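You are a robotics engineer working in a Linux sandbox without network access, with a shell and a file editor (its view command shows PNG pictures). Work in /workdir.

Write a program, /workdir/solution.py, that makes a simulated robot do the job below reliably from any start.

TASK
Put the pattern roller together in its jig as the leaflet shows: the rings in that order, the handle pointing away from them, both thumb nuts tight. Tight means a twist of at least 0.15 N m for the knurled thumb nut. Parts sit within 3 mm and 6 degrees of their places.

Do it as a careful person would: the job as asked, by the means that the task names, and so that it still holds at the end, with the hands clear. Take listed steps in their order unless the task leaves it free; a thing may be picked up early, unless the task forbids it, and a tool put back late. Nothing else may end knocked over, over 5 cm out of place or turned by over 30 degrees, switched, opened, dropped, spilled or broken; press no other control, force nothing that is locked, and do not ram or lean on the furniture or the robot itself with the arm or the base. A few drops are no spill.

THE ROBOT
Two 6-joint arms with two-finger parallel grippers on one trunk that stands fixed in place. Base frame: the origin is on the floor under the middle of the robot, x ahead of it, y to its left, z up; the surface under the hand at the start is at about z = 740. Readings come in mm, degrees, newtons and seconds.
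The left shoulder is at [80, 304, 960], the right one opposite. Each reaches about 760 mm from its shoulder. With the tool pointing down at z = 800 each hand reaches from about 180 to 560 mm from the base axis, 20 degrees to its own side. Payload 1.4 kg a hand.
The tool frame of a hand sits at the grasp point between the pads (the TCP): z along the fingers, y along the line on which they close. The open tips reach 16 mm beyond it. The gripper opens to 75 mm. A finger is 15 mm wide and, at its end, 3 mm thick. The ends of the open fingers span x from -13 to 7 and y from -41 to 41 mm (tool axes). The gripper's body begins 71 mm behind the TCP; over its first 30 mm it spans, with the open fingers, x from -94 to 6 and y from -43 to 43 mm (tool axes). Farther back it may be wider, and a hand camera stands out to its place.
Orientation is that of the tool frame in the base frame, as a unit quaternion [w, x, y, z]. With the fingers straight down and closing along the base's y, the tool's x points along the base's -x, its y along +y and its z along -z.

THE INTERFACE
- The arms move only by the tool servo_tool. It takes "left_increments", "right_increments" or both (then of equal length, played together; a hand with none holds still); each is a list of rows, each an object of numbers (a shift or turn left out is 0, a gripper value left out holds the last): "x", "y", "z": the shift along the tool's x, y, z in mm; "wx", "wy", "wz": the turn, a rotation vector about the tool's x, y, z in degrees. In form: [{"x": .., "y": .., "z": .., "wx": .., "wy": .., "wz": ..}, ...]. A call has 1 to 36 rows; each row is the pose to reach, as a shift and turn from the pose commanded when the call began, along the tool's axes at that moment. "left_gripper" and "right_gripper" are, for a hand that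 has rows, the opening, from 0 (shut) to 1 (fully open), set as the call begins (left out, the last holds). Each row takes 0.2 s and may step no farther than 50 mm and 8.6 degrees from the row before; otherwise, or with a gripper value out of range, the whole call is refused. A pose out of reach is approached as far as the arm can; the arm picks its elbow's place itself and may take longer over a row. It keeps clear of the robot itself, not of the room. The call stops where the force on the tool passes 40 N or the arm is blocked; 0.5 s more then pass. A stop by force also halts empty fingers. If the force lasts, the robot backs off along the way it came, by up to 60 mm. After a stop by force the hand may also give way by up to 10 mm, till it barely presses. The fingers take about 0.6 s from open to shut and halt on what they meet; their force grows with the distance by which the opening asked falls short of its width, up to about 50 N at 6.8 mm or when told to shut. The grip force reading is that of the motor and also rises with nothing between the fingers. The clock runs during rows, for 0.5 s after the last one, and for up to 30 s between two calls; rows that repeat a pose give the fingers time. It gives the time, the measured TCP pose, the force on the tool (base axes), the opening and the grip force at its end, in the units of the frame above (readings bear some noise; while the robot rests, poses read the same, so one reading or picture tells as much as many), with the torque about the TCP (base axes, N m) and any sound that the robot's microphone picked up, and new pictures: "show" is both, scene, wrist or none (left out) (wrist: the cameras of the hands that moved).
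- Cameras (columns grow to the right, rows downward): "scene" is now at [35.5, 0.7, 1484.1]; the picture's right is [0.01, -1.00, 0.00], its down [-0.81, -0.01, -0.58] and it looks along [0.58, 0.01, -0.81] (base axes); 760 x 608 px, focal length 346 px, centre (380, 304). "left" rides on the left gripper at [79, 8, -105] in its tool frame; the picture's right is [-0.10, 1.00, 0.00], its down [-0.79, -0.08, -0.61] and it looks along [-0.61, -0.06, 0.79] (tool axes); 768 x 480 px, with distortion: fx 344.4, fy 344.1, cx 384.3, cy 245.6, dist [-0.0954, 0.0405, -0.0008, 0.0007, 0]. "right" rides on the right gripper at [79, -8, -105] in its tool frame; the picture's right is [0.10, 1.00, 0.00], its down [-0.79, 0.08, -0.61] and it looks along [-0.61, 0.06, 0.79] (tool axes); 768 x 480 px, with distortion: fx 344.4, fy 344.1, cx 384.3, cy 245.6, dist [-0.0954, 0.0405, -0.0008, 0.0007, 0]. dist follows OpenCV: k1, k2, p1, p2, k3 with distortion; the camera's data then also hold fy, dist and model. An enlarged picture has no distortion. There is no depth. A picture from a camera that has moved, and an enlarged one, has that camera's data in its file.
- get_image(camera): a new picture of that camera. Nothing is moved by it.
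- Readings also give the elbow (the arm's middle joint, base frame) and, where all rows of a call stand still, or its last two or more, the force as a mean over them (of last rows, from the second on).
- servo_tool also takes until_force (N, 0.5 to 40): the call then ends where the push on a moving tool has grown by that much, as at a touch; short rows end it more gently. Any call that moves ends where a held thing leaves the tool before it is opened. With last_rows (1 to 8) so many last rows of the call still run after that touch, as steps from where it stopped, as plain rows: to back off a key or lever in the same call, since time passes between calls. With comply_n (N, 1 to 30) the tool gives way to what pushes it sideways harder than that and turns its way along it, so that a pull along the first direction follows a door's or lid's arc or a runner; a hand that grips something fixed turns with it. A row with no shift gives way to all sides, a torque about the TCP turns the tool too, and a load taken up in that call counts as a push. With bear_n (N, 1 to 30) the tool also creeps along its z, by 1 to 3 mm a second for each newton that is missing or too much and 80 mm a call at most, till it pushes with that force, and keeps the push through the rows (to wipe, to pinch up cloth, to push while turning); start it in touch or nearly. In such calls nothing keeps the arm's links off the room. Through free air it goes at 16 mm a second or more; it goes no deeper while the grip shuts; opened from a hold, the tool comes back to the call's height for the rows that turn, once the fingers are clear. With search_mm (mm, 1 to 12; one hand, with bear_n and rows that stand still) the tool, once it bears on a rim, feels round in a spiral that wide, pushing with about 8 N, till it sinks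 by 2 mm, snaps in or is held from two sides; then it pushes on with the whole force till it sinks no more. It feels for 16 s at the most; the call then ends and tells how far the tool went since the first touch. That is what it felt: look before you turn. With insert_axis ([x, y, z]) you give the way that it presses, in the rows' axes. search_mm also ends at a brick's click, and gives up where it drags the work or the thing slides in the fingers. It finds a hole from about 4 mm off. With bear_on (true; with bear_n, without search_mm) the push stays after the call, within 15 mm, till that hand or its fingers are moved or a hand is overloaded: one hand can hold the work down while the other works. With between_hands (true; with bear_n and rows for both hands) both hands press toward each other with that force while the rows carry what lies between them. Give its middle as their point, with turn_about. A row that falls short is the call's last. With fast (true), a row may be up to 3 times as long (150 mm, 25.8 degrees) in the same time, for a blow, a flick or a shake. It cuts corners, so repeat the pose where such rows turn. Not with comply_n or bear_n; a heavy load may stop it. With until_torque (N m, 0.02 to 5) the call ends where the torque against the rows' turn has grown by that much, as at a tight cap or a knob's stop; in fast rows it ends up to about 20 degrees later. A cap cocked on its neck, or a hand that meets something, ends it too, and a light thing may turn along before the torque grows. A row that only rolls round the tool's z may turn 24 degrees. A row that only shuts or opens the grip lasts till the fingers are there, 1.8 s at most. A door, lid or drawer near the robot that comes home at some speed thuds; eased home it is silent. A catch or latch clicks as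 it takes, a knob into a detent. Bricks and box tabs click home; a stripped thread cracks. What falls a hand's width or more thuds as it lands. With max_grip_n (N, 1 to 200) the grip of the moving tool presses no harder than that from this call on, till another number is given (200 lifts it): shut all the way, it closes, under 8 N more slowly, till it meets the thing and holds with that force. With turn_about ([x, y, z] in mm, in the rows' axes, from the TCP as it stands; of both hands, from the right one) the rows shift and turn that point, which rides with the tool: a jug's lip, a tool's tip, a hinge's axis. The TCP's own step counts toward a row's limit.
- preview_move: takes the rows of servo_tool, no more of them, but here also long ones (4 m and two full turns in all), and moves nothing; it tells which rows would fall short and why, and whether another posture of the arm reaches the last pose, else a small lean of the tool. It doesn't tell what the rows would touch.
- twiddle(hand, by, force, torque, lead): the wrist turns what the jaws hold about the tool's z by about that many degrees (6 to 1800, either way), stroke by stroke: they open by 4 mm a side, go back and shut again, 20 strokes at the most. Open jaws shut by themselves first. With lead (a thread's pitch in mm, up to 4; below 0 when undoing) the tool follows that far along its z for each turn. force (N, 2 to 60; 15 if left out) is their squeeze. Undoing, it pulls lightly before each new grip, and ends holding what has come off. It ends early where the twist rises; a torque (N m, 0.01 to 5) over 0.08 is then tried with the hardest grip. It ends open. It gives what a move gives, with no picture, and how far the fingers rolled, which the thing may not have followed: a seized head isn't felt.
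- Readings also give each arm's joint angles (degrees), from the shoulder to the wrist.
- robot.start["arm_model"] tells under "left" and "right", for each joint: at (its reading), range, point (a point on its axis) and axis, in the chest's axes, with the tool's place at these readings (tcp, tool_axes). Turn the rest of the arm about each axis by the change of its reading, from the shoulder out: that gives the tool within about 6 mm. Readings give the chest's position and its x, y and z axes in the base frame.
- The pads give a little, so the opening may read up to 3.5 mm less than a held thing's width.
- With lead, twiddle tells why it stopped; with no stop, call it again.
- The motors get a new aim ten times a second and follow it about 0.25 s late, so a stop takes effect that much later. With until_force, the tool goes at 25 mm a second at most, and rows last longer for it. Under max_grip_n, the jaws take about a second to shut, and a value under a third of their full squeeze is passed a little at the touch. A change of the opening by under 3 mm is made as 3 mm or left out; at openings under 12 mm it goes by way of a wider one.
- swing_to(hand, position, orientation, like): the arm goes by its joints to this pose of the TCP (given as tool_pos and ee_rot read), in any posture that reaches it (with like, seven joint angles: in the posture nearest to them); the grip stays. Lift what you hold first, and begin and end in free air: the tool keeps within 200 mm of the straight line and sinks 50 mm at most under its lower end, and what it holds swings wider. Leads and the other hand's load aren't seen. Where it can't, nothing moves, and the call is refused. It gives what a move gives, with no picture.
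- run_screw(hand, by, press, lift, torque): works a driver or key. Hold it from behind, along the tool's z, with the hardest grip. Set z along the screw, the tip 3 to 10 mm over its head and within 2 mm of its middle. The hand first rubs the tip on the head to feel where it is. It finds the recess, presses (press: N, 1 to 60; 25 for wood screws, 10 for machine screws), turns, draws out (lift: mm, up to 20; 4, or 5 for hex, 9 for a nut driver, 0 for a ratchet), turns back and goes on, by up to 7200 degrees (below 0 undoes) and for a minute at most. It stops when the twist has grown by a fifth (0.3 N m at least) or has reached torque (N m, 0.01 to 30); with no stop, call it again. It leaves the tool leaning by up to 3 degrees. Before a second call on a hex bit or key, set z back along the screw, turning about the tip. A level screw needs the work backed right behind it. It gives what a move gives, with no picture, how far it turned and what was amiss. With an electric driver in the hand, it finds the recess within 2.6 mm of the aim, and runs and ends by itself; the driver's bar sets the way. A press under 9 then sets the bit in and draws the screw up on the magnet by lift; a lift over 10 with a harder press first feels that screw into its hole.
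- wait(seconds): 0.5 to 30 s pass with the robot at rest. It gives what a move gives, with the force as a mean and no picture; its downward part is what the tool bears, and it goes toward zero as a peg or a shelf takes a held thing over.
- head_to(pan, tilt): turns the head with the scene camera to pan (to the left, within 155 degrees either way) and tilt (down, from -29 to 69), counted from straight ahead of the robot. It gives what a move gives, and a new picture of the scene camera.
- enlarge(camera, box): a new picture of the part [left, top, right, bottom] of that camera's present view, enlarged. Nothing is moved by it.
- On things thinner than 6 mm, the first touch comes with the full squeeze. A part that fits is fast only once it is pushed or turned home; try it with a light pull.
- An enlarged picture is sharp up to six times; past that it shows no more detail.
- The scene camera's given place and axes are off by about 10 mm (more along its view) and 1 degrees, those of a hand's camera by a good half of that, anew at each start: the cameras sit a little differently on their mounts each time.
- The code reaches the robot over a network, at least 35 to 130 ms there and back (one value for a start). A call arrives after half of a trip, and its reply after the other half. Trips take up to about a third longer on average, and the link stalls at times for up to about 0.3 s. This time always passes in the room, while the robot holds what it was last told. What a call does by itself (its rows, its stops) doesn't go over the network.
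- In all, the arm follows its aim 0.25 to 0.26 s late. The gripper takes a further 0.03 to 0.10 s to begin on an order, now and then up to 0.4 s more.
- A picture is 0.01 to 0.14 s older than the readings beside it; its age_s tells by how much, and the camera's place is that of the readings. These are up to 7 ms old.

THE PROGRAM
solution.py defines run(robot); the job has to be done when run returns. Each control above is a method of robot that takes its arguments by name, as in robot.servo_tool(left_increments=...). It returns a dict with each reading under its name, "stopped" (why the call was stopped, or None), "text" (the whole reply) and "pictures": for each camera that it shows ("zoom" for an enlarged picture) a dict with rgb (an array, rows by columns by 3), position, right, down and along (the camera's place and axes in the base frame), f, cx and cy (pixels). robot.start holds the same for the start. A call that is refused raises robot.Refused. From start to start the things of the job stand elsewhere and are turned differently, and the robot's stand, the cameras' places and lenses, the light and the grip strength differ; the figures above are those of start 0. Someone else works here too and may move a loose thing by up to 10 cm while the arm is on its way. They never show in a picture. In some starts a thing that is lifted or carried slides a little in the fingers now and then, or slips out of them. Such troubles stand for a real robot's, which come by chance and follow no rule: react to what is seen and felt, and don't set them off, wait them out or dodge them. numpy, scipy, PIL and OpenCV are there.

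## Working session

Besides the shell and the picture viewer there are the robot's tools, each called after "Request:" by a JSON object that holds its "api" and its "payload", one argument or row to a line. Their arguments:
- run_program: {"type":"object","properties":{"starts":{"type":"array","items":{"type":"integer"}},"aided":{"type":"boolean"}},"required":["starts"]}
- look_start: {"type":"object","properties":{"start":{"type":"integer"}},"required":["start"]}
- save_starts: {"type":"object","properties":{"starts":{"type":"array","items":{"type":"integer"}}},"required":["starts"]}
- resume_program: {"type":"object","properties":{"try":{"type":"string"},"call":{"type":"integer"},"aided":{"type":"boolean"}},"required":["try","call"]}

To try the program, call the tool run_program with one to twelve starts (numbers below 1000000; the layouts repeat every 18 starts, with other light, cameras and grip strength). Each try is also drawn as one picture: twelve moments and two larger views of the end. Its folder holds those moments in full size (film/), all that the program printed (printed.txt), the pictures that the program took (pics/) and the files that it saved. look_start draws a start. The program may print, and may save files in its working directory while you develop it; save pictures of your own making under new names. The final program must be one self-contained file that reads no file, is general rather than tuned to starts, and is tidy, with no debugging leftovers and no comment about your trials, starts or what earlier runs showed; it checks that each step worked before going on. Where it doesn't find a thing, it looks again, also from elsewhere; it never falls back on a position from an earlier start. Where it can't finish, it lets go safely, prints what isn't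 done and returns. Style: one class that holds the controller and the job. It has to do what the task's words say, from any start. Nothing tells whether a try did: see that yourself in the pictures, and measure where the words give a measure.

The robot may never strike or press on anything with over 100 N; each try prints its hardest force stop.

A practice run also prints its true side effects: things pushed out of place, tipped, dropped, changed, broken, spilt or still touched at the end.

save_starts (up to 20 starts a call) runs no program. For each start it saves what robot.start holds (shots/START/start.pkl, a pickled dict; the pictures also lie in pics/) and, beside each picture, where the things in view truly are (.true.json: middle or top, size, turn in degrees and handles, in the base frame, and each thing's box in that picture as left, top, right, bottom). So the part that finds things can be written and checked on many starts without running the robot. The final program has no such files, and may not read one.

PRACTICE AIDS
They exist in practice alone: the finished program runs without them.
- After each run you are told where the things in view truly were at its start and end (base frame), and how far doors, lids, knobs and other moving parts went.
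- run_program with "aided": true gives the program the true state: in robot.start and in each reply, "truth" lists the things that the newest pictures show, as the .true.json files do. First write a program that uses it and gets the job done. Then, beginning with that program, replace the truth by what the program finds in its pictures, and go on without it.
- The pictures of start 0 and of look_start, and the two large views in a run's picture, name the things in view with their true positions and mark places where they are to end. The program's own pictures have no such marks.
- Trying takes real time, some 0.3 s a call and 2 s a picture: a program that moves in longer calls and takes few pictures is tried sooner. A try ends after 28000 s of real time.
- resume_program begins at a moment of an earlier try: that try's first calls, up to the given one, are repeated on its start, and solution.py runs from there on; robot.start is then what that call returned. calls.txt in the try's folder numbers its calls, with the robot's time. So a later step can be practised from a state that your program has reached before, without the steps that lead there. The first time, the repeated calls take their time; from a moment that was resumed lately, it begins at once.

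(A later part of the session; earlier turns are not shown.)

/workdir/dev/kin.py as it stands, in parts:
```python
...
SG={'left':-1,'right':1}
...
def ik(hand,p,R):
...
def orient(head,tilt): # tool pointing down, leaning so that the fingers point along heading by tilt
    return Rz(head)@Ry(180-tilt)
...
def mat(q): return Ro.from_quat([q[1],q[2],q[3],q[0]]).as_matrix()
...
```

View /workdir/pics/m.png

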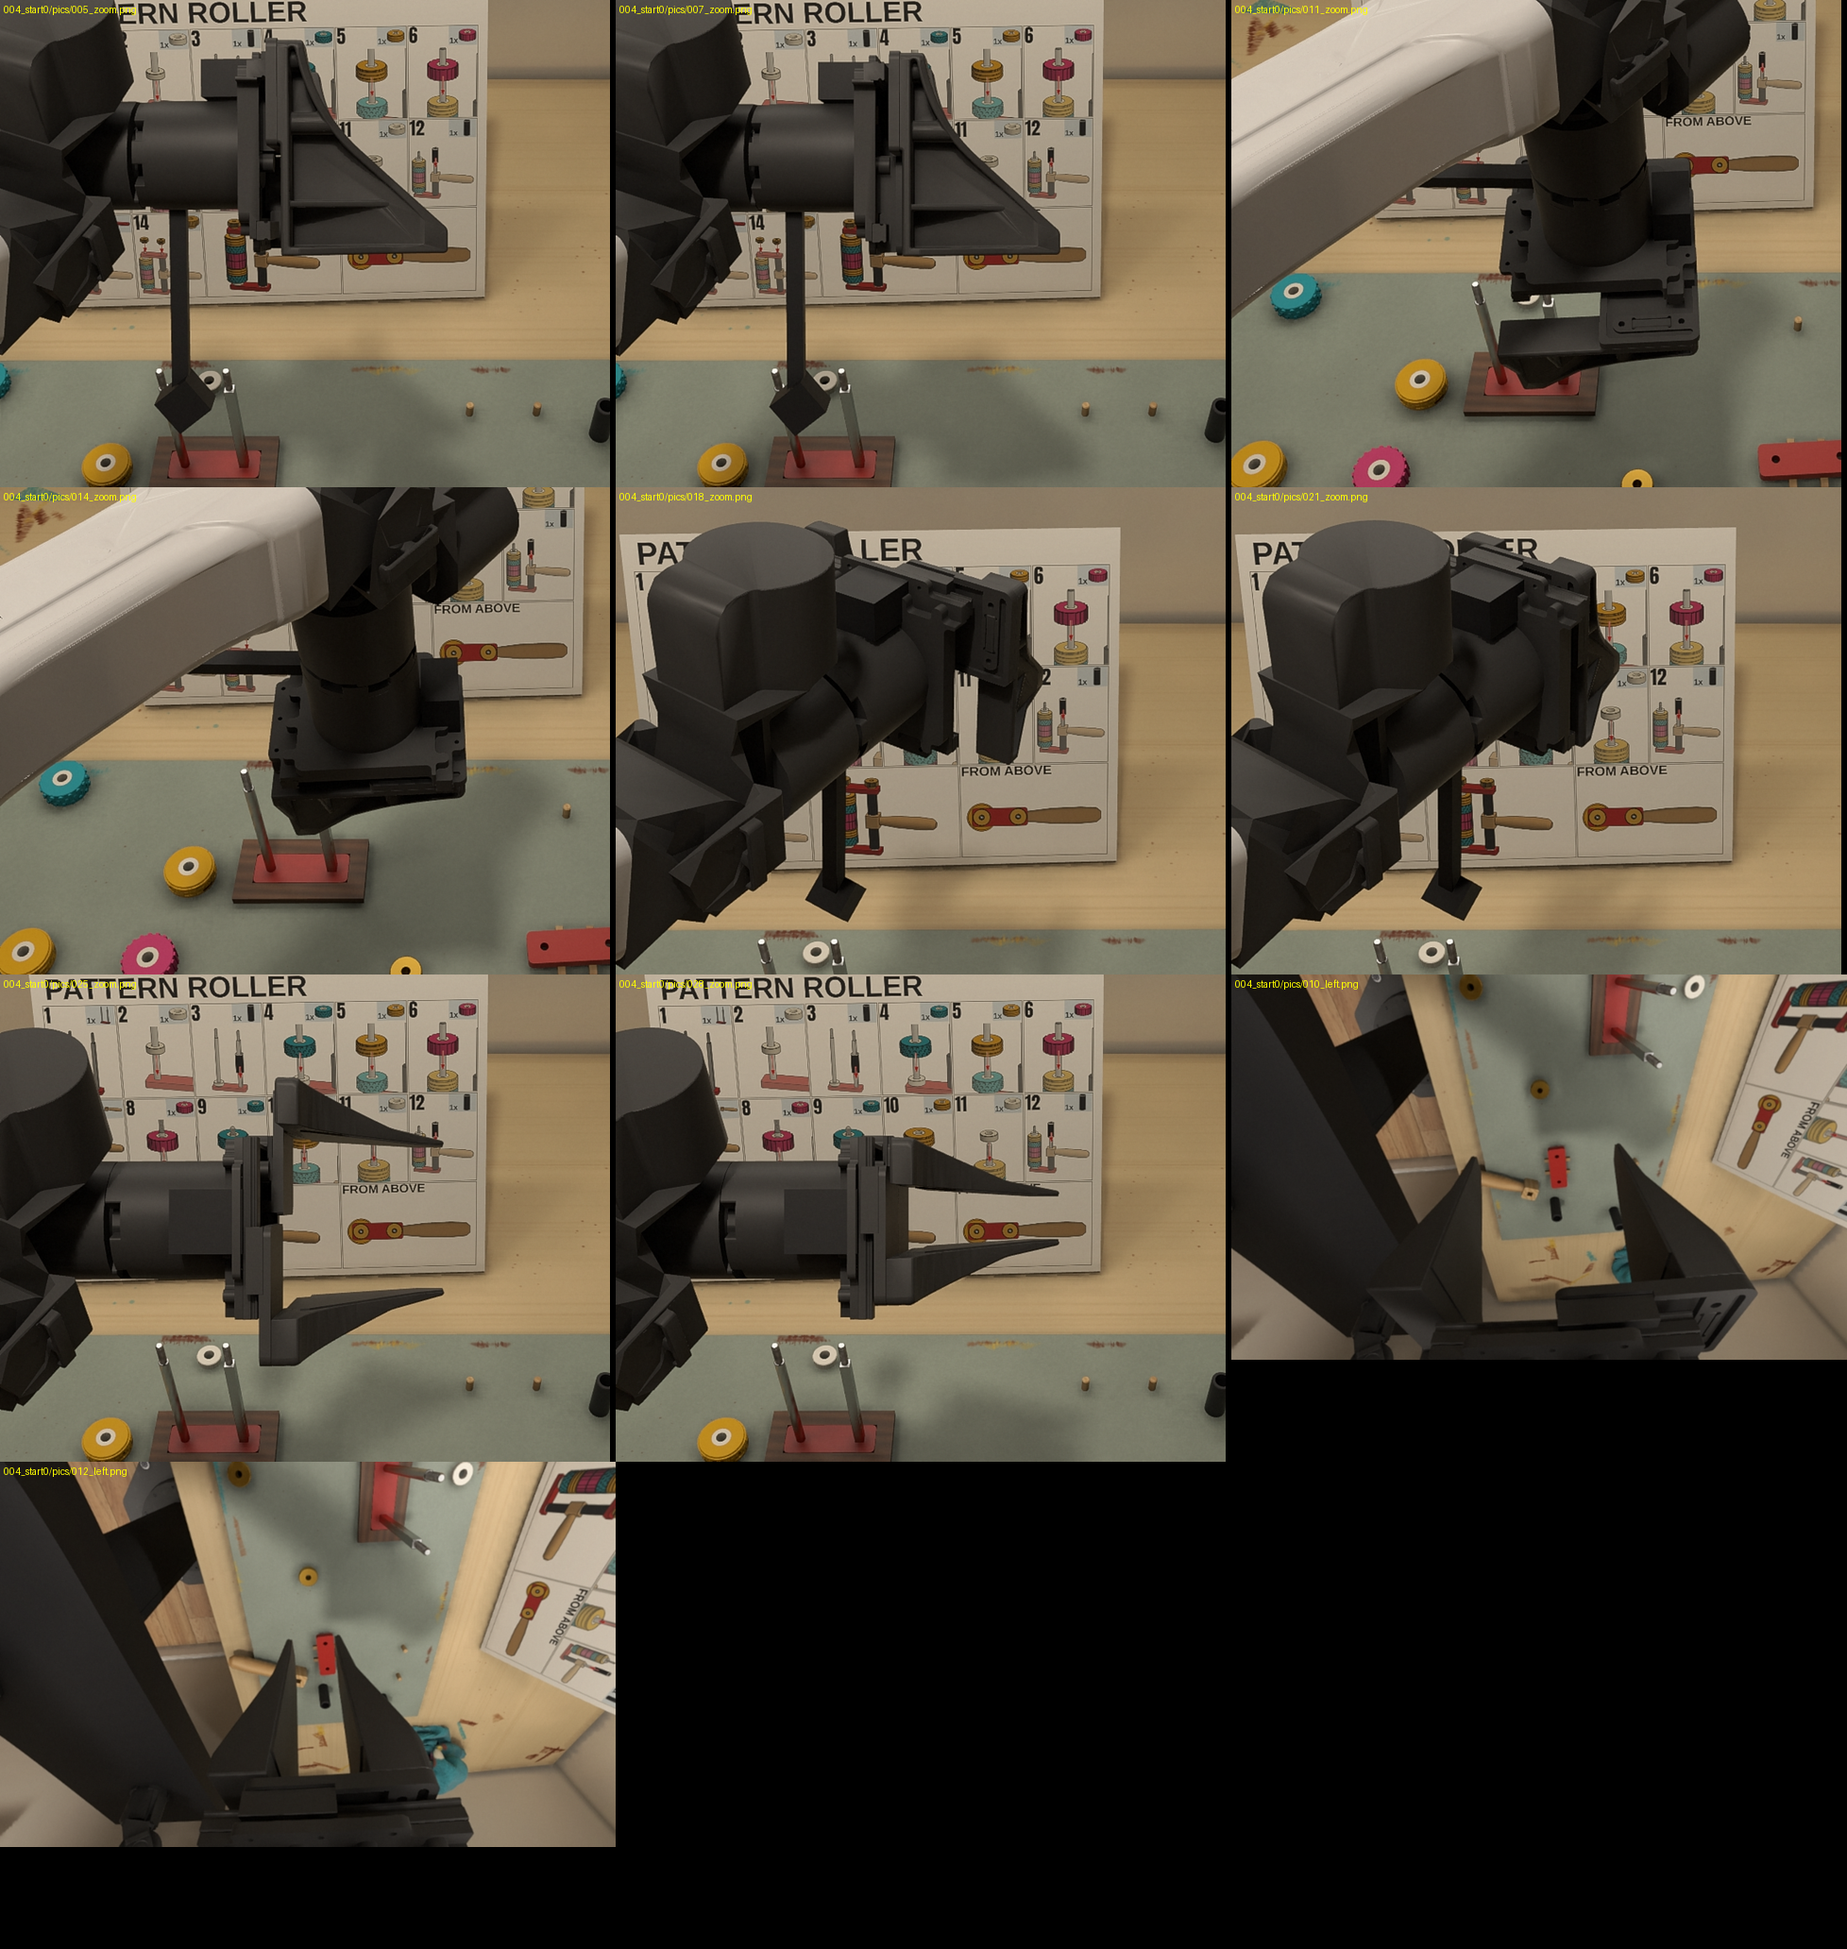

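```bash
cd /workdir; cat > dev/g1.py <<'E'
import pickle,numpy as np,cv2,sys
sys.path.insert(0,'dev')
from kin import *
L=pickle.load(open('runs/004_start0/log.pkl','rb'))
outs=[]
for name,k,plane in(('side',1,'xz'),('side3',1,'yz')):
    r=[x for t,x in L if t==name][k]; z=[x for t,x in L if t==name+'z'][k]['pictures']['zoom']
    p=np.array(r['left_tool_pos']);R=mat(r['left_ee_rot'])
    im=(255*(z['rgb']/255.)**0.55).astype(np.uint8).copy()
    im=cv2.resize(im,None,fx=1.3,fy=1.3)
    def pr(P):
        q=np.array([z['right'],z['down'],z['along']])@(p+R@P-z['position'])
        return (int(1.3*(q[0]/q[2]*z['f']+z['cx'])),int(1.3*(q[1]/q[2]*z['f']+z['cy'])))
    for a in range(-100,121,20):
        for b in range(-160,41,20):
            P=[a,0,b] if plane=='xz' else [0,a,b]
            cv2.circle(im,pr(np.array(P,float)),2 if (a or b) else 4,(255,0,0) if a and b else (0,255,0),-1)
    outs.append(im)
cv2.imwrite('pics/m.png',np.hstack(outs)[:,:,::-1])
E
python3 dev/g1.py
```

```text
(no output)
```

View /workdir/pics/m.png

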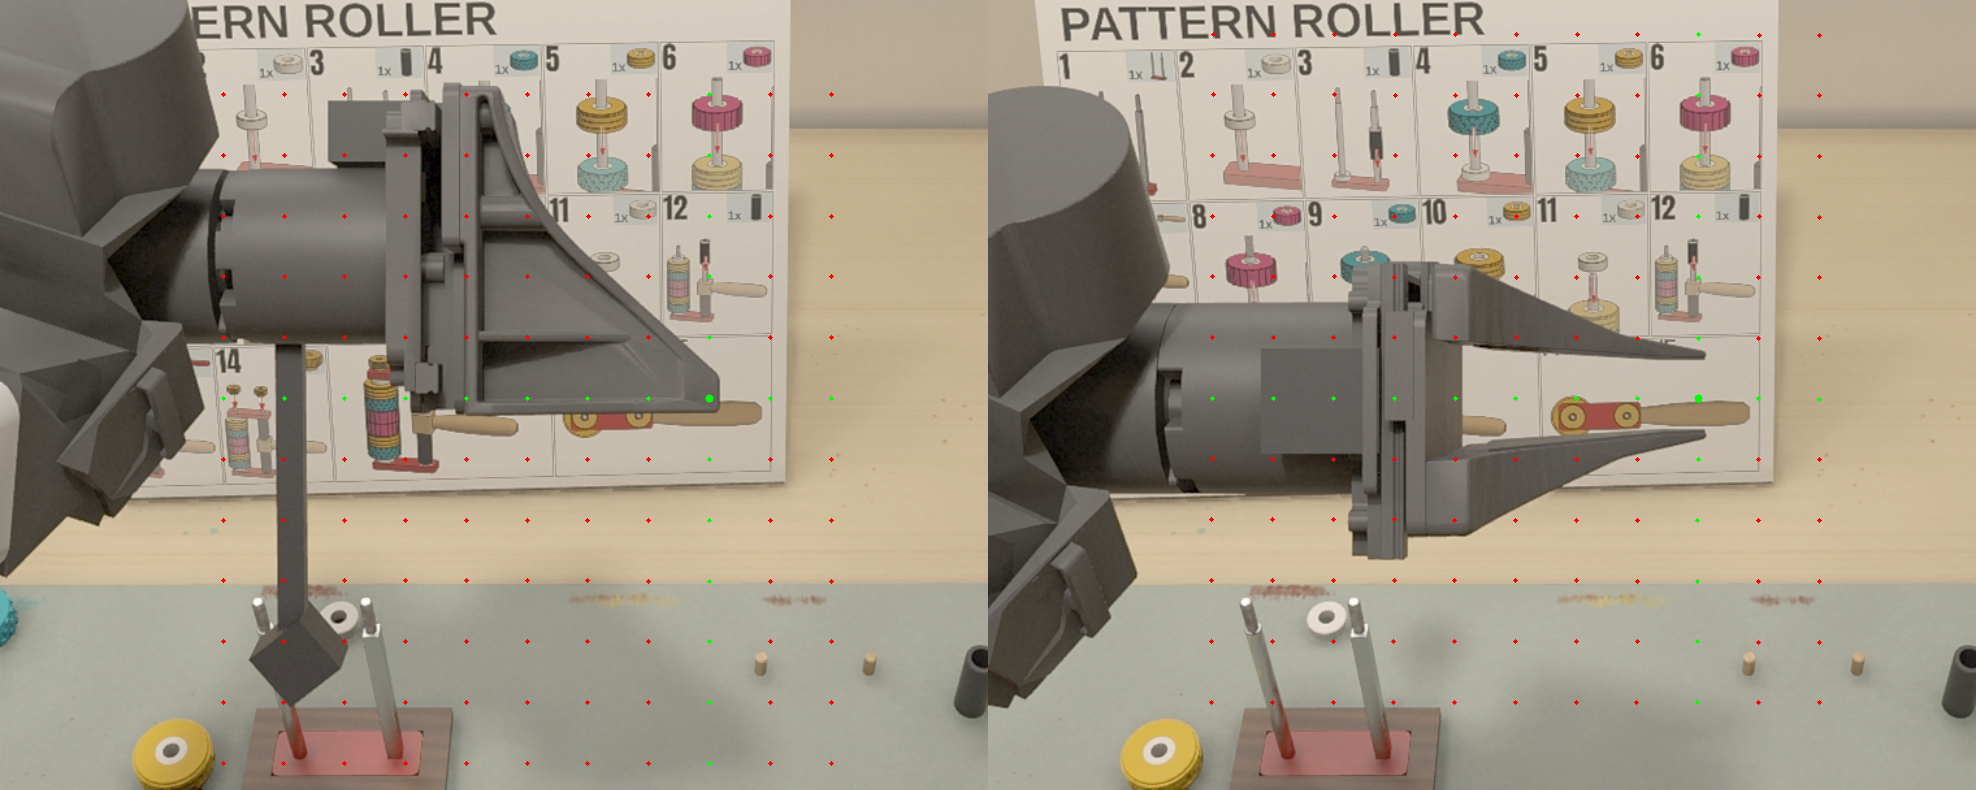

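```bash
cd /workdir; cat dev/kin.py | sed '/^if __name__/,$d' > dev/base.py
cat >> dev/base.py <<'E'
import pickle
LO=np.array([-148,-88,2,-88,2,-118]);HI=np.array([173,118,175,88,178,118])
def ok(hand,p,R,m=4):
    q,d=ik(hand,p,R)
    return d<505 and (q>LO+m).all() and (q<HI-m).all()
class B:
    def __init__(s,robot):
        s.r=robot; s.last=robot.start; s.log=[('start',robot.start,None)]
    def call(s,name,tag='',**k):
        r=getattr(s.r,name)(**k)
        if 'left_tool_pos' in r: s.last=r
        s.log.append((tag or name,r,k)); return r
    def pose(s,h): return np.array(s.last[h+'_tool_pos']),mat(s.last[h+'_ee_rot'])
    def rows(s,h,path):
        p0,R0=s.pose(h); out=[]
        for p,R in path:
            d=R0.T@(p-p0); w=Ro.from_matrix(R0.T@R).as_rotvec(degrees=True)
            out.append(dict(zip(('x','y','z','wx','wy','wz'),map(float,[*d,*w]))))
        return out
    def move(s,h,p,R=None,step=30,hold=0,tag='',grip=None,**k):
        p0,R0=s.pose(h); p=np.array(p,float); R=R0 if R is None else R
        w=Ro.from_matrix(R0.T@R).as_rotvec(degrees=True)
        n=min(36-hold,int(max(1,np.ceil(np.linalg.norm(p-p0)/step),np.ceil(np.linalg.norm(w)/6))))
        path=[(p0+(p-p0)*t,R0@Ro.from_rotvec(w*t,degrees=True).as_matrix()) for t in np.arange(1,n+1)/n]
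        path+=path[-1:]*hold
        if grip is not None: k[h+'_gripper']=grip
        return s.call('servo_tool',tag,**{h+'_increments':s.rows(h,path)},**k)
    def save(s): pickle.dump(s.log,open('log.pkl','wb'))
E
cp dev/base.py solution.py; cat >> solution.py <<'E'
def run(robot):
    b=B(robot); rng=np.random.default_rng(1)
    for h,y in (('left',450),('right',-450)):
        b.move(h,[230,y,1020],orient(0,0))
    b.call('head_to',pan=0,tilt=55)
    for h in('left','right'):
        sg=-SG[h]
        n=0
        while n<30:
            p=np.array([rng.uniform(250,520),sg*rng.uniform(-50,380),rng.uniform(940,1000)])
            R=orient(-sg*25+rng.uniform(-95,95),rng.uniform(-35,35))
            if not ok(h,p,R): continue
            # camera must look at the middle of the board
            c=p+R@[79,0,-105]; a=R@[-.61,0,.79]; hit=c+a*(752-c[2])/a[2]
            if not(320<hit[0]<650 and -150<hit[1]<380): continue
            if (p+R@[-94,0,-70])[0]>580 or c[0]>580: continue
            p0,R0=b.pose(h)
            w=Ro.from_matrix(R0.T@R).as_rotvec()
            if not all(ok(h,p0+(p-p0)*t,R0@Ro.from_rotvec(w*t).as_matrix(),1) for t in np.linspace(.1,1,10)): continue
            n+=1
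            r=b.move(h,p,R,tag='view',hold=1,show='wrist')
            pp,RR=b.pose(h)
            print(h,n,r['stopped'],np.round(pp-p,1),np.round(Ro.from_matrix(RR@R.T).as_rotvec(degrees=True),2),r[h+'_wrist_force'])
            if n%10==0:
                for d in([0,0,15],[15,0,0],[0,15,0],[0,-15,0],[-15,0,0],[0,0,-15]):
                    b.move(h,p+d,R)
                    r=b.move(h,p,R,tag='rep',show='wrist')
                    pp,RR=b.pose(h)
                    print('   rep',d,np.round(pp-p,1),np.round(Ro.from_matrix(RR@R.T).as_rotvec(degrees=True),2),r[h+'_wrist_force'])
        b.move(h,[230,sg*450,1020],orient(0,0))
    b.save()
E
```

```text
(no output)
```

Request:
{"api": "run_program", "payload": {
  "starts": [0,10,8]
}}

```text
start 0: the program ran to its end; ended at 246 s after 137 calls; force stops 0; side effects: none; picture: runs/005_start0/film.png
truly, at the start (base frame, mm): white bush middle [335.0, 240.0, 756.0], turned -90.0 degrees; teal pattern ring middle [554.0, 357.0, 760.0], turned 101.0 degrees; yellow pattern ring middle [467.0, 230.0, 760.0], turned -115.0 degrees; pink pattern ring middle [328.0, 321.0, 760.0], turned -123.0 degrees; pink pattern ring middle [390.0, 245.0, 760.0], turned 171.0 degrees; teal pattern ring middle [534.0, 458.0, 760.0], turned 172.0 degrees; yellow pattern ring middle [395.0, 340.0, 760.0], turned -90.0 degrees; white bush middle [556.0, 156.0, 756.0], turned -52.0 degrees; black sleeve middle [394.0, -157.0, 774.0], turned -148.0 degrees; black sleeve middle [503.0, -193.0, 774.0], turned 90.0 degrees; wooden handle middle [306.0, -98.0, 764.0], turned 158.0 degrees; side plate middle [400.0, -80.0, 761.0], turned -87.0 degrees; knurled thumb nut middle [313.0, 169.0, 759.0], turned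 -179.0 degrees; knurled thumb nut middle [379.0, 50.0, 759.0], turned -16.0 degrees; roller frame middle [470.0, 140.0, 823.0], turned -90.0 degrees; roller project board middle [435.0, 120.0, 753.0], turned -90.0 degrees
truly, at the end (base frame, mm): white bush middle [335.0, 240.0, 756.0], turned -90.0 degrees; teal pattern ring middle [554.0, 357.0, 760.0], turned 101.0 degrees; yellow pattern ring middle [467.0, 230.0, 760.0], turned -115.0 degrees; pink pattern ring middle [328.0, 321.0, 760.0], turned -123.0 degrees; pink pattern ring middle [390.0, 245.0, 760.0], turned 171.0 degrees; teal pattern ring middle [534.0, 458.0, 760.0], turned 172.0 degrees; yellow pattern ring middle [395.0, 340.0, 760.0], turned -90.0 degrees; white bush middle [556.0, 156.0, 756.0], turned -52.0 degrees; black sleeve middle [394.0, -157.0, 774.0], turned -148.0 degrees; black sleeve middle [503.0, -193.0, 774.0], turned 90.0 degrees; wooden handle middle [306.0, -98.0, 764.0], turned 158.0 degrees; side plate middle [400.0, -80.0, 761.0], turned -87.0 degrees; knurled thumb nut middle [313.0, 169.0, 759.0], turned -179.0 degrees; knurled thumb nut middle [379.0, 50.0, 759.0], turned -16.0 degrees
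] [-0.4  0.4 -1.4] [ 0.16 -0.18 -0.26] [4.9, 3.6, 1.6]
   rep [0, -15, 0] [ 0.5 -1.4  1.4] [ 0.34 -0.38  0.36] [0.6, -0.5, 0.8]
   rep [-15, 0, 0] [-0.7  0.6  0. ] [ 0.01 -0.35 -0.14] [-5.4, -3.1, -2.5]
   rep [0, 0, -15] [ 0.2 -0.7 -0.4] [-0.17  0.21 -0.08] [-5.3, -3.6, -3.1]
right 11 None [ 0.5 -0.3 -0.6] [-0.03 -0.05  0.05] [-1.6, -1.7, -1.8]
right 12 None [ 0.1  0.5 -0.4] [ 0.01 -0.29 -0.14] [2.5, 1.9, 1.3]
right 13 None [-0.4 -0.2  0.8] [0.5  0.03 0.31] [-2.0, -0.5, -0.9]
right 14 None [-0.4 -0.9 -0.6] [-0.38  0.27 -0.37] [0.9, 1.3, 0.7]
right 15 None [-0.1  0.9  0.6] [ 0.27 -0.03  0.32] [-2.9, -3.6, -1.5]
right 16 None [ 0.4 -0.9  0.4] [-0.38  0.04 -0.09] [3.3, 2.7, 1.6]
right 17 None [-0.4  1.2 -1.1] [0.03 0.03 0.07] [-0.6, -4.5, -2.1]
right 18 None [-0.  -0.9  1.4] [ 0.12 -0.34 -0.29] [-2.3, -1.1, -0.2]
right 19 None [-0.7 -1.1 -0.1] [-0.18  0.37 -0.21] [0.7, 0.4, 1.2]
right 20 None [ 0.3  1.2 -0.4] [0.38 0.01 0.61] [1.7, 1.7, 1.1]
   rep [0, 0, 15] [-1.   0.1  1.1] [-0.05 -0.2  -0.11] [4.6, 3.4, 1.4]
   rep [15, 0, 0] [ 1.1 -0.8 -0.5] [-0.05 -0.09  0.01] [4.5, 2.8, 0.5]
   rep [0, 15, 0] [-0.6 -0.7 -0.3] [-0.05  0.03  0.01] [3.2, 3.2, 1.7]
   rep [0, -15, 0] [0.2 1.1 1.4] [ 0.17 -0.1   0.13] [-3.3, -2.9, -2.5]
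   rep [-15, 0, 0] [ 0.4 -0.   0.3] [ 0.09  0.13 -0.33] [-3.0, -2.7, -1.7]
   rep [0, 0, -15] [ 0.2 -0.  -1.8] [ 0.07 -0.09 -0.1 ] [-0.1, -0.5, -2.1]
right 21 None [0.2 1.3 1.2] [ 0.1  -0.24  0.11] [5.2, 3.8, 2.0]
right 22 None [ 0.6 -1.1  0.7] [-0.43 -0.1  -0.06] [3.7, -0.1, 1.5]
right 23 None [-0.4  0.9  0.1] [ 0.33 -0.08  0.03] [4.6, 2.1, 2.9]
right 24 None [-0.9 -1.5  0.7] [-0.13  0.37  0.19] [-3.5, 0.2, -0.2]
right 25 None [ 1.6  1.6 -1.1] [ 0.31  0.11 -0.23] [1.9, 1.4, 1.6]
right 26 None [0.  0.4 0.7] [-0.06 -0.08 -0.39] [-2.1, -2.3, -0.6]
right 27 None [ 1.9 -0.  -0.1] [-0.27 -0.39  0.49] [2.7, -0.4, -0.1]
right 28 None [-0.5 -0.2  0. ] [ 0.3  -0.15  0.17] [-2.9, -1.6, -1.4]
right 29 None [ 0.8 -0.8  0.1] [-0.21  0.25 -0.18] [-3.4, -2.2, -1.8]
right 30 None [ 0.4 -0.4 -0.4] [-0.03  0.19 -0.34] [-0.9, 0.5, 0.3]
   rep [0, 0, 15] [-0.1 -0.4  1.9] [ 0.04 -0.22  0.29] [-0.5, 0.5, 2.0]
   rep [15, 0, 0] [1.4 0.7 0.2] [ 0.15 -0.13  0.05] [3.3, 0.6, 1.0]
   rep [0, 15, 0] [-0.   0.5  0.4] [-0.22 -0.39  0.02] [2.2, 0.2, 0.9]
   rep [0, -15, 0] [ 0.1  0.3 -0.5] [-0.05  0.15  0.07] [1.6, -1.2, 0.8]
   rep [-15, 0, 0] [-0.5 -0.1  0.2] [ 0.28 -0.3  -0.12] [-3.0, 0.9, -1.7]
   rep [0, 0, -15] [-0.3  0.3 -0.6] [-0.03  0.3   0.18] [-3.1, 0.5, -1.7]

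start 10: the program ran to its end; ended at 242 s after 137 calls; force stops 0; side effects: none; picture: runs/005_start10/film.png
truly, at the start (base frame, mm): white bush middle [287.0, -65.0, 756.0], turned -73.0 degrees; teal pattern ring middle [293.0, 318.0, 760.0], turned 14.0 degrees; yellow pattern ring middle [527.0, 142.0, 760.0], turned 45.0 degrees; pink pattern ring middle [510.0, 289.0, 760.0], turned 116.0 degrees; pink pattern ring middle [292.0, 113.0, 760.0], turned 31.0 degrees; teal pattern ring middle [560.0, 365.0, 760.0], turned -143.0 degrees; yellow pattern ring middle [365.0, 295.0, 760.0], turned 149.0 degrees; white bush middle [389.0, 130.0, 756.0], turned 130.0 degrees; black sleeve middle [516.0, -93.0, 774.0], turned 14.0 degrees; black sleeve middle [454.0, -111.0, 774.0], turned -18.0 degrees; wooden handle middle [525.0, -268.0, 764.0], turned -44.0 degrees; side plate middle [400.0, -130.0, 761.0], turned -87.0 degrees; knurled thumb nut middle [529.0, -6.0, 759.0], turned 78.0 degrees; knurled thumb nut middle [379.0, 83.0, 759.0], turned 61.0 degrees; roller frame middle [470.0, 90.0, 823.0], turned -90.0 degrees; roller project board middle [435.0, 70.0, 753.0], turned -90.0 degrees
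truly, at the end (base frame, mm): white bush middle [287.0, -65.0, 756.0], turned -73.0 degrees; teal pattern ring middle [293.0, 318.0, 760.0], turned 14.0 degrees; yellow pattern ring middle [527.0, 142.0, 760.0], turned 45.0 degrees; pink pattern ring middle [510.0, 289.0, 760.0], turned 116.0 degrees; pink pattern ring middle [292.0, 113.0, 760.0], turned 31.0 degrees; teal pattern ring middle [560.0, 365.0, 760.0], turned -143.0 degrees; yellow pattern ring middle [365.0, 295.0, 760.0], turned 149.0 degrees; white bush middle [389.0, 130.0, 756.0], turned 130.0 degrees; black sleeve middle [516.0, -93.0, 774.0], turned 14.0 degrees; black sleeve middle [454.0, -111.0, 774.0], turned -18.0 degrees; wooden handle middle [525.0, -268.0, 764.0], turned -44.0 degrees; side plate middle [400.0, -130.0, 761.0], turned -87.0 degrees; knurled thumb nut middle [529.0, -6.0, 759.0], turned 78.0 degrees; knurled thumb nut middle [379.0, 83.0, 759.0], turned 61.0 degrees
, 0] [-1.2  0.1  0.9] [0.01 0.11 0.11] [2.4, 1.8, 0.7]
   rep [0, -15, 0] [ 1.  -1.3 -0.2] [ 0.16 -0.3   0.02] [-2.9, -2.3, -2.1]
   rep [-15, 0, 0] [-1.3 -0.2  0.3] [-0.15 -0.26 -0.42] [-3.8, -2.2, -1.7]
   rep [0, 0, -15] [ 1.2  0.2 -0.6] [-0.02 -0.17 -0.01] [-2.3, -0.9, -1.3]
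right 11 None [ 0.6 -1.6  0.2] [-0.    0.27  0.06] [1.6, -0.4, 0.2]
right 12 None [0.5 0.3 0. ] [ 0.07  0.02 -0.03] [2.8, 3.0, 1.6]
right 13 None [-1.7  0.2  0. ] [0.04 0.13 0.27] [-3.4, -2.2, -1.1]
right 14 None [ 1.  -0.7  0.1] [ 0.11 -0.09 -0.49] [1.4, 0.9, -1.0]
right 15 None [-0.8  0.3 -1.7] [-0.04 -0.19  0.34] [-1.3, -1.9, -0.4]
right 16 None [ 0.6 -1.4  1.6] [-0.24  0.33 -0.05] [1.1, 1.1, 0.6]
right 17 None [ 0.1  1.5 -1.4] [0.24 0.11 0.11] [3.5, 3.6, 1.7]
right 18 None [-0.   0.5  1.2] [-0.32 -0.57 -0.5 ] [-3.5, -2.8, -1.3]
right 19 None [ 0.7 -0.4 -0.6] [-0.08  0.5  -0.09] [3.2, 0.1, 0.3]
right 20 None [-1.3 -0.5 -0.5] [ 0.37 -0.11  0.5 ] [0.2, 0.1, -0.8]
   rep [0, 0, 15] [-1.1  0.8  0.2] [ 0.05 -0.09  0.13] [0.8, -0.2, 2.0]
   rep [15, 0, 0] [ 2.  -0.5 -0.2] [-0.04  0.26  0.13] [2.8, 1.3, 0.6]
   rep [0, 15, 0] [-0.9 -0.3  0.8] [ 0.08 -0.1  -0.33] [3.2, 2.6, 2.5]
   rep [0, -15, 0] [ 0.  -0.7  0.3] [ 0.04 -0.21  0.24] [-2.6, -3.0, -1.9]
   rep [-15, 0, 0] [-0.8 -1.6 -0.7] [-0.23  0.38 -0.47] [-3.0, -1.6, -2.0]
   rep [0, 0, -15] [ 0.7 -0.1 -0.9] [ 0.18 -0.1  -0.09] [-1.5, -1.2, -3.0]
right 21 None [0.5 1.6 0.2] [ 0.18  0.26 -0.17] [3.1, 2.2, 1.9]
right 22 None [-0.1 -1.7  1.1] [-0.51 -0.04  0.59] [0.4, -0.7, 1.0]
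right 23 None [ 3.9  1.6 -0.7] [ 0.09 -0.31 -0.22] [1.0, 1.2, 0.0]
right 24 None [-2.9 -0.9 -0.1] [-0.08  0.27  0.08] [-2.5, 1.1, -1.5]
right 25 None [0.4 1.7 1. ] [0.18 0.05 0.27] [2.1, 1.2, 0.6]
right 26 None [ 0.4 -0.8 -1.6] [ 0.09  0.04 -0.82] [-3.0, -2.1, -1.5]
right 27 None [-0.3 -1.6  1.5] [ 0.09 -0.24  0.29] [2.3, -3.4, 1.0]
right 28 None [ 0.9 -0.1  0.2] [-0.    0.22  0.43] [-3.2, -1.3, -1.6]
right 29 None [ 1.2  1.  -1.7] [-0.37  0.19 -0.28] [1.6, 0.9, 0.1]
right 30 None [ 0.5 -0.3 -0.6] [ 0.22 -0.19 -0.27] [1.3, 0.6, 1.3]
   rep [0, 0, 15] [-0.   1.3  2.4] [-0.17 -0.07  0.05] [0.4, -1.3, 0.9]
   rep [15, 0, 0] [ 2.1 -0.8 -1. ] [-0.17 -0.06 -0.11] [2.9, 0.3, 0.4]
   rep [0, 15, 0] [-0.3  0.9 -0.5] [ 0.16 -0.1  -0.27] [-2.3, 0.3, 0.1]
   rep [0, -15, 0] [-1.1  0.1 -0.9] [-0.01 -0.12  0.21] [2.8, -2.3, 1.8]
   rep [-15, 0, 0] [-1.  -0.4 -0.1] [ 0.13 -0.26 -0.28] [-1.6, 0.2, -1.0]
   rep [0, 0, -15] [ 0.6 -0.2 -1.3] [-0.27 -0.14  0.13] [-0.2, -0.6, -2.7]

start 8: the program ran to its end; ended at 233 s after 137 calls; force stops 0; side effects: none; picture: runs/005_start8/film.png
truly, at the start (base frame, mm): white bush middle [461.0, 165.0, 756.0], turned 72.0 degrees; teal pattern ring middle [363.0, 411.0, 756.0], turned 51.0 degrees; yellow pattern ring middle [559.0, 190.0, 760.0], turned 53.0 degrees; pink pattern ring middle [466.0, 228.0, 760.0], turned -166.0 degrees; pink pattern ring middle [521.0, 107.0, 760.0], turned -2.0 degrees; teal pattern ring middle [459.0, 383.0, 760.0], turned 168.0 degrees; yellow pattern ring middle [278.0, 213.0, 757.0], turned 60.0 degrees; white bush middle [504.0, -38.0, 756.0], turned -153.0 degrees; black sleeve middle [315.0, -235.0, 774.0], turned 92.0 degrees; black sleeve middle [540.0, -146.0,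 774.0], turned 84.0 degrees; wooden handle middle [479.0, -258.0, 764.0], turned 58.0 degrees; side plate middle [400.0, -180.0, 761.0], turned -87.0 degrees; knurled thumb nut middle [537.0, -104.0, 759.0], turned 68.0 degrees; knurled thumb nut middle [325.0, 13.0, 759.0], turned -92.0 degrees; roller frame middle [470.0, 40.0, 823.0], turned -90.0 degrees; roller project board middle [435.0, 20.0, 753.0], turned -90.0 degrees
truly, at the end (base frame, mm): white bush middle [461.0, 165.0, 756.0], turned 72.0 degrees; teal pattern ring middle [363.0, 411.0, 756.0], turned 51.0 degrees; yellow pattern ring middle [559.0, 190.0, 760.0], turned 53.0 degrees; pink pattern ring middle [466.0, 228.0, 760.0], turned -166.0 degrees; pink pattern ring middle [521.0, 107.0, 760.0], turned -2.0 degrees; teal pattern ring middle [459.0, 383.0, 760.0], turned 168.0 degrees; yellow pattern ring middle [278.0, 213.0, 757.0], turned 60.0 degrees; white bush middle [504.0, -38.0, 756.0], turned -153.0 degrees; black sleeve middle [315.0, -235.0, 774.0], turned 92.0 degrees; black sleeve middle [540.0, -146.0, 774.0], turned 84.0 degrees; wooden handle middle [479.0, -258.0, 764.0], turned 58.0 degrees; side plate middle [400.0, -180.0, 761.0], turned -87.0 degrees; knurled thumb nut middle [537.0, -104.0, 759.0], turned 68.0 degrees; knurled thumb nut middle [325.0, 13.0, 759.0], turned -92.0 degrees
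, 15, 0] [-0.7 -0.4  0.2] [-0.08  0.24 -0.5 ] [3.9, 2.5, 0.7]
   rep [0, -15, 0] [ 0.7 -0.7  2.2] [ 0.39 -0.25  0.6 ] [-4.6, -3.3, -1.7]
   rep [-15, 0, 0] [-1.   1.6  1.1] [-0.02 -0.17 -0.01] [-4.0, -2.2, -2.4]
   rep [0, 0, -15] [ 0.2 -0.2 -0.6] [-0.07  0.15 -0.06] [-4.2, -3.5, -2.1]
right 11 None [-0.8 -2.  -1.6] [0.06 0.02 0.38] [-2.7, -2.4, -1.7]
right 12 None [0.3 1.2 0.8] [-0.2  -0.16 -0.23] [2.3, 1.8, 1.2]
right 13 None [0.6 1.2 0.1] [ 0.26 -0.1   0.52] [-1.4, -1.5, -0.6]
right 14 None [-0.6 -0.8 -0.4] [-0.36  0.21 -0.91] [2.4, 0.9, 0.1]
right 15 None [-2.8  0.8  2. ] [ 0.4  -0.11  0.73] [-3.2, -3.2, -1.1]
right 16 None [ 1.  -0.8 -1.1] [-0.51  0.12 -0.21] [4.5, 3.7, 2.0]
right 17 None [-0.5 -0.6  0.3] [ 0.27  0.14 -0.14] [2.2, 1.5, -0.1]
right 18 None [ 1.5 -0.7  0.6] [ 0.28 -0.53 -0.3 ] [-3.2, -2.2, -0.8]
right 19 None [-0.2  2.   0.3] [-0.41  0.22  0.46] [4.1, 1.6, 1.2]
right 20 None [-0.5  1.2 -1.2] [ 0.2   0.25 -0.09] [-0.1, 0.9, -1.7]
   rep [0, 0, 15] [-0.1 -0.2  1.8] [ 0.07 -0.09 -0.1 ] [-2.0, -1.4, 0.3]
   rep [15, 0, 0] [ 0.6 -1.1 -0.7] [-0.05  0.15  0.24] [3.3, 2.3, 0.8]
   rep [0, 15, 0] [ 0.4 -0.6 -0.7] [-0.03  0.14 -0.11] [2.5, 3.7, 0.7]
   rep [0, -15, 0] [-0.4  0.4 -0. ] [ 0.16 -0.1   0.25] [3.7, 1.7, 2.1]
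   rep [-15, 0, 0] [-0.1 -0.4  0.3] [-0.05  0.03  0.12] [-2.9, -3.1, -3.0]
   rep [0, 0, -15] [ 0.3  0.8 -1. ] [-0.03  0.14 -0.22] [-0.9, -0.9, -1.5]
right 21 None [-0.3 -0.7  1.8] [ 0.27 -0.23 -0.3 ] [2.6, 1.6, 1.3]
right 22 None [ 0.9 -1.2  1.1] [-0.51 -0.03  0.27] [2.6, 0.8, -0.2]
right 23 None [-1.3 -0.1 -1.5] [ 0.25 -0.17  0.27] [0.1, -0.8, -0.5]
right 24 None [-0.1  0.   0.6] [-0.23  0.33  0.08] [-2.5, 0.4, -0.1]
right 25 None [2.2 1.4 0.1] [ 0.28 -0.15 -0.1 ] [1.9, 0.8, 0.8]
right 26 None [ 0.2 -0.4  0.6] [ 0.43 -0.17 -0.2 ] [-2.4, -2.5, -1.4]
right 27 None [-0.8 -0.3  2.1] [-0.63 -0.12 -0.13] [1.6, -0.5, 0.8]
right 28 None [1.  1.9 0.1] [0.35 0.27 0.31] [1.9, 0.4, 0.1]
right 29 None [-1.  -1.1 -1.7] [-0.49 -0.14 -0.03] [1.9, 0.9, 0.2]
right 30 None [ 0.3  0.1 -0.5] [ 0.13  0.16 -0.34] [0.9, -0.6, 0.6]
   rep [0, 0, 15] [0.2 0.6 0.9] [0.11 0.12 0.07] [1.2, 0.1, 1.1]
   rep [15, 0, 0] [ 2.3 -0.1 -1.2] [ 0.05  0.23 -0.08] [2.9, 0.3, 1.3]
   rep [0, 15, 0] [ 0.6 -0.3  1. ] [ 0.2  -0.36 -0.22] [-2.8, 1.1, -2.5]
   rep [0, -15, 0] [-0.7  0.5 -0.9] [0.13 0.26 0.34] [2.8, -0.1, 2.3]
   rep [-15, 0, 0] [-1.3 -0.   1.1] [ 0.14  0.3  -0.07] [-2.7, -0.4, -0.6]
   rep [0, 0, -15] [ 0.3  0.3 -1.6] [ 0.06 -0.19  0.04] [-0.5, -0.9, -1.8]
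```

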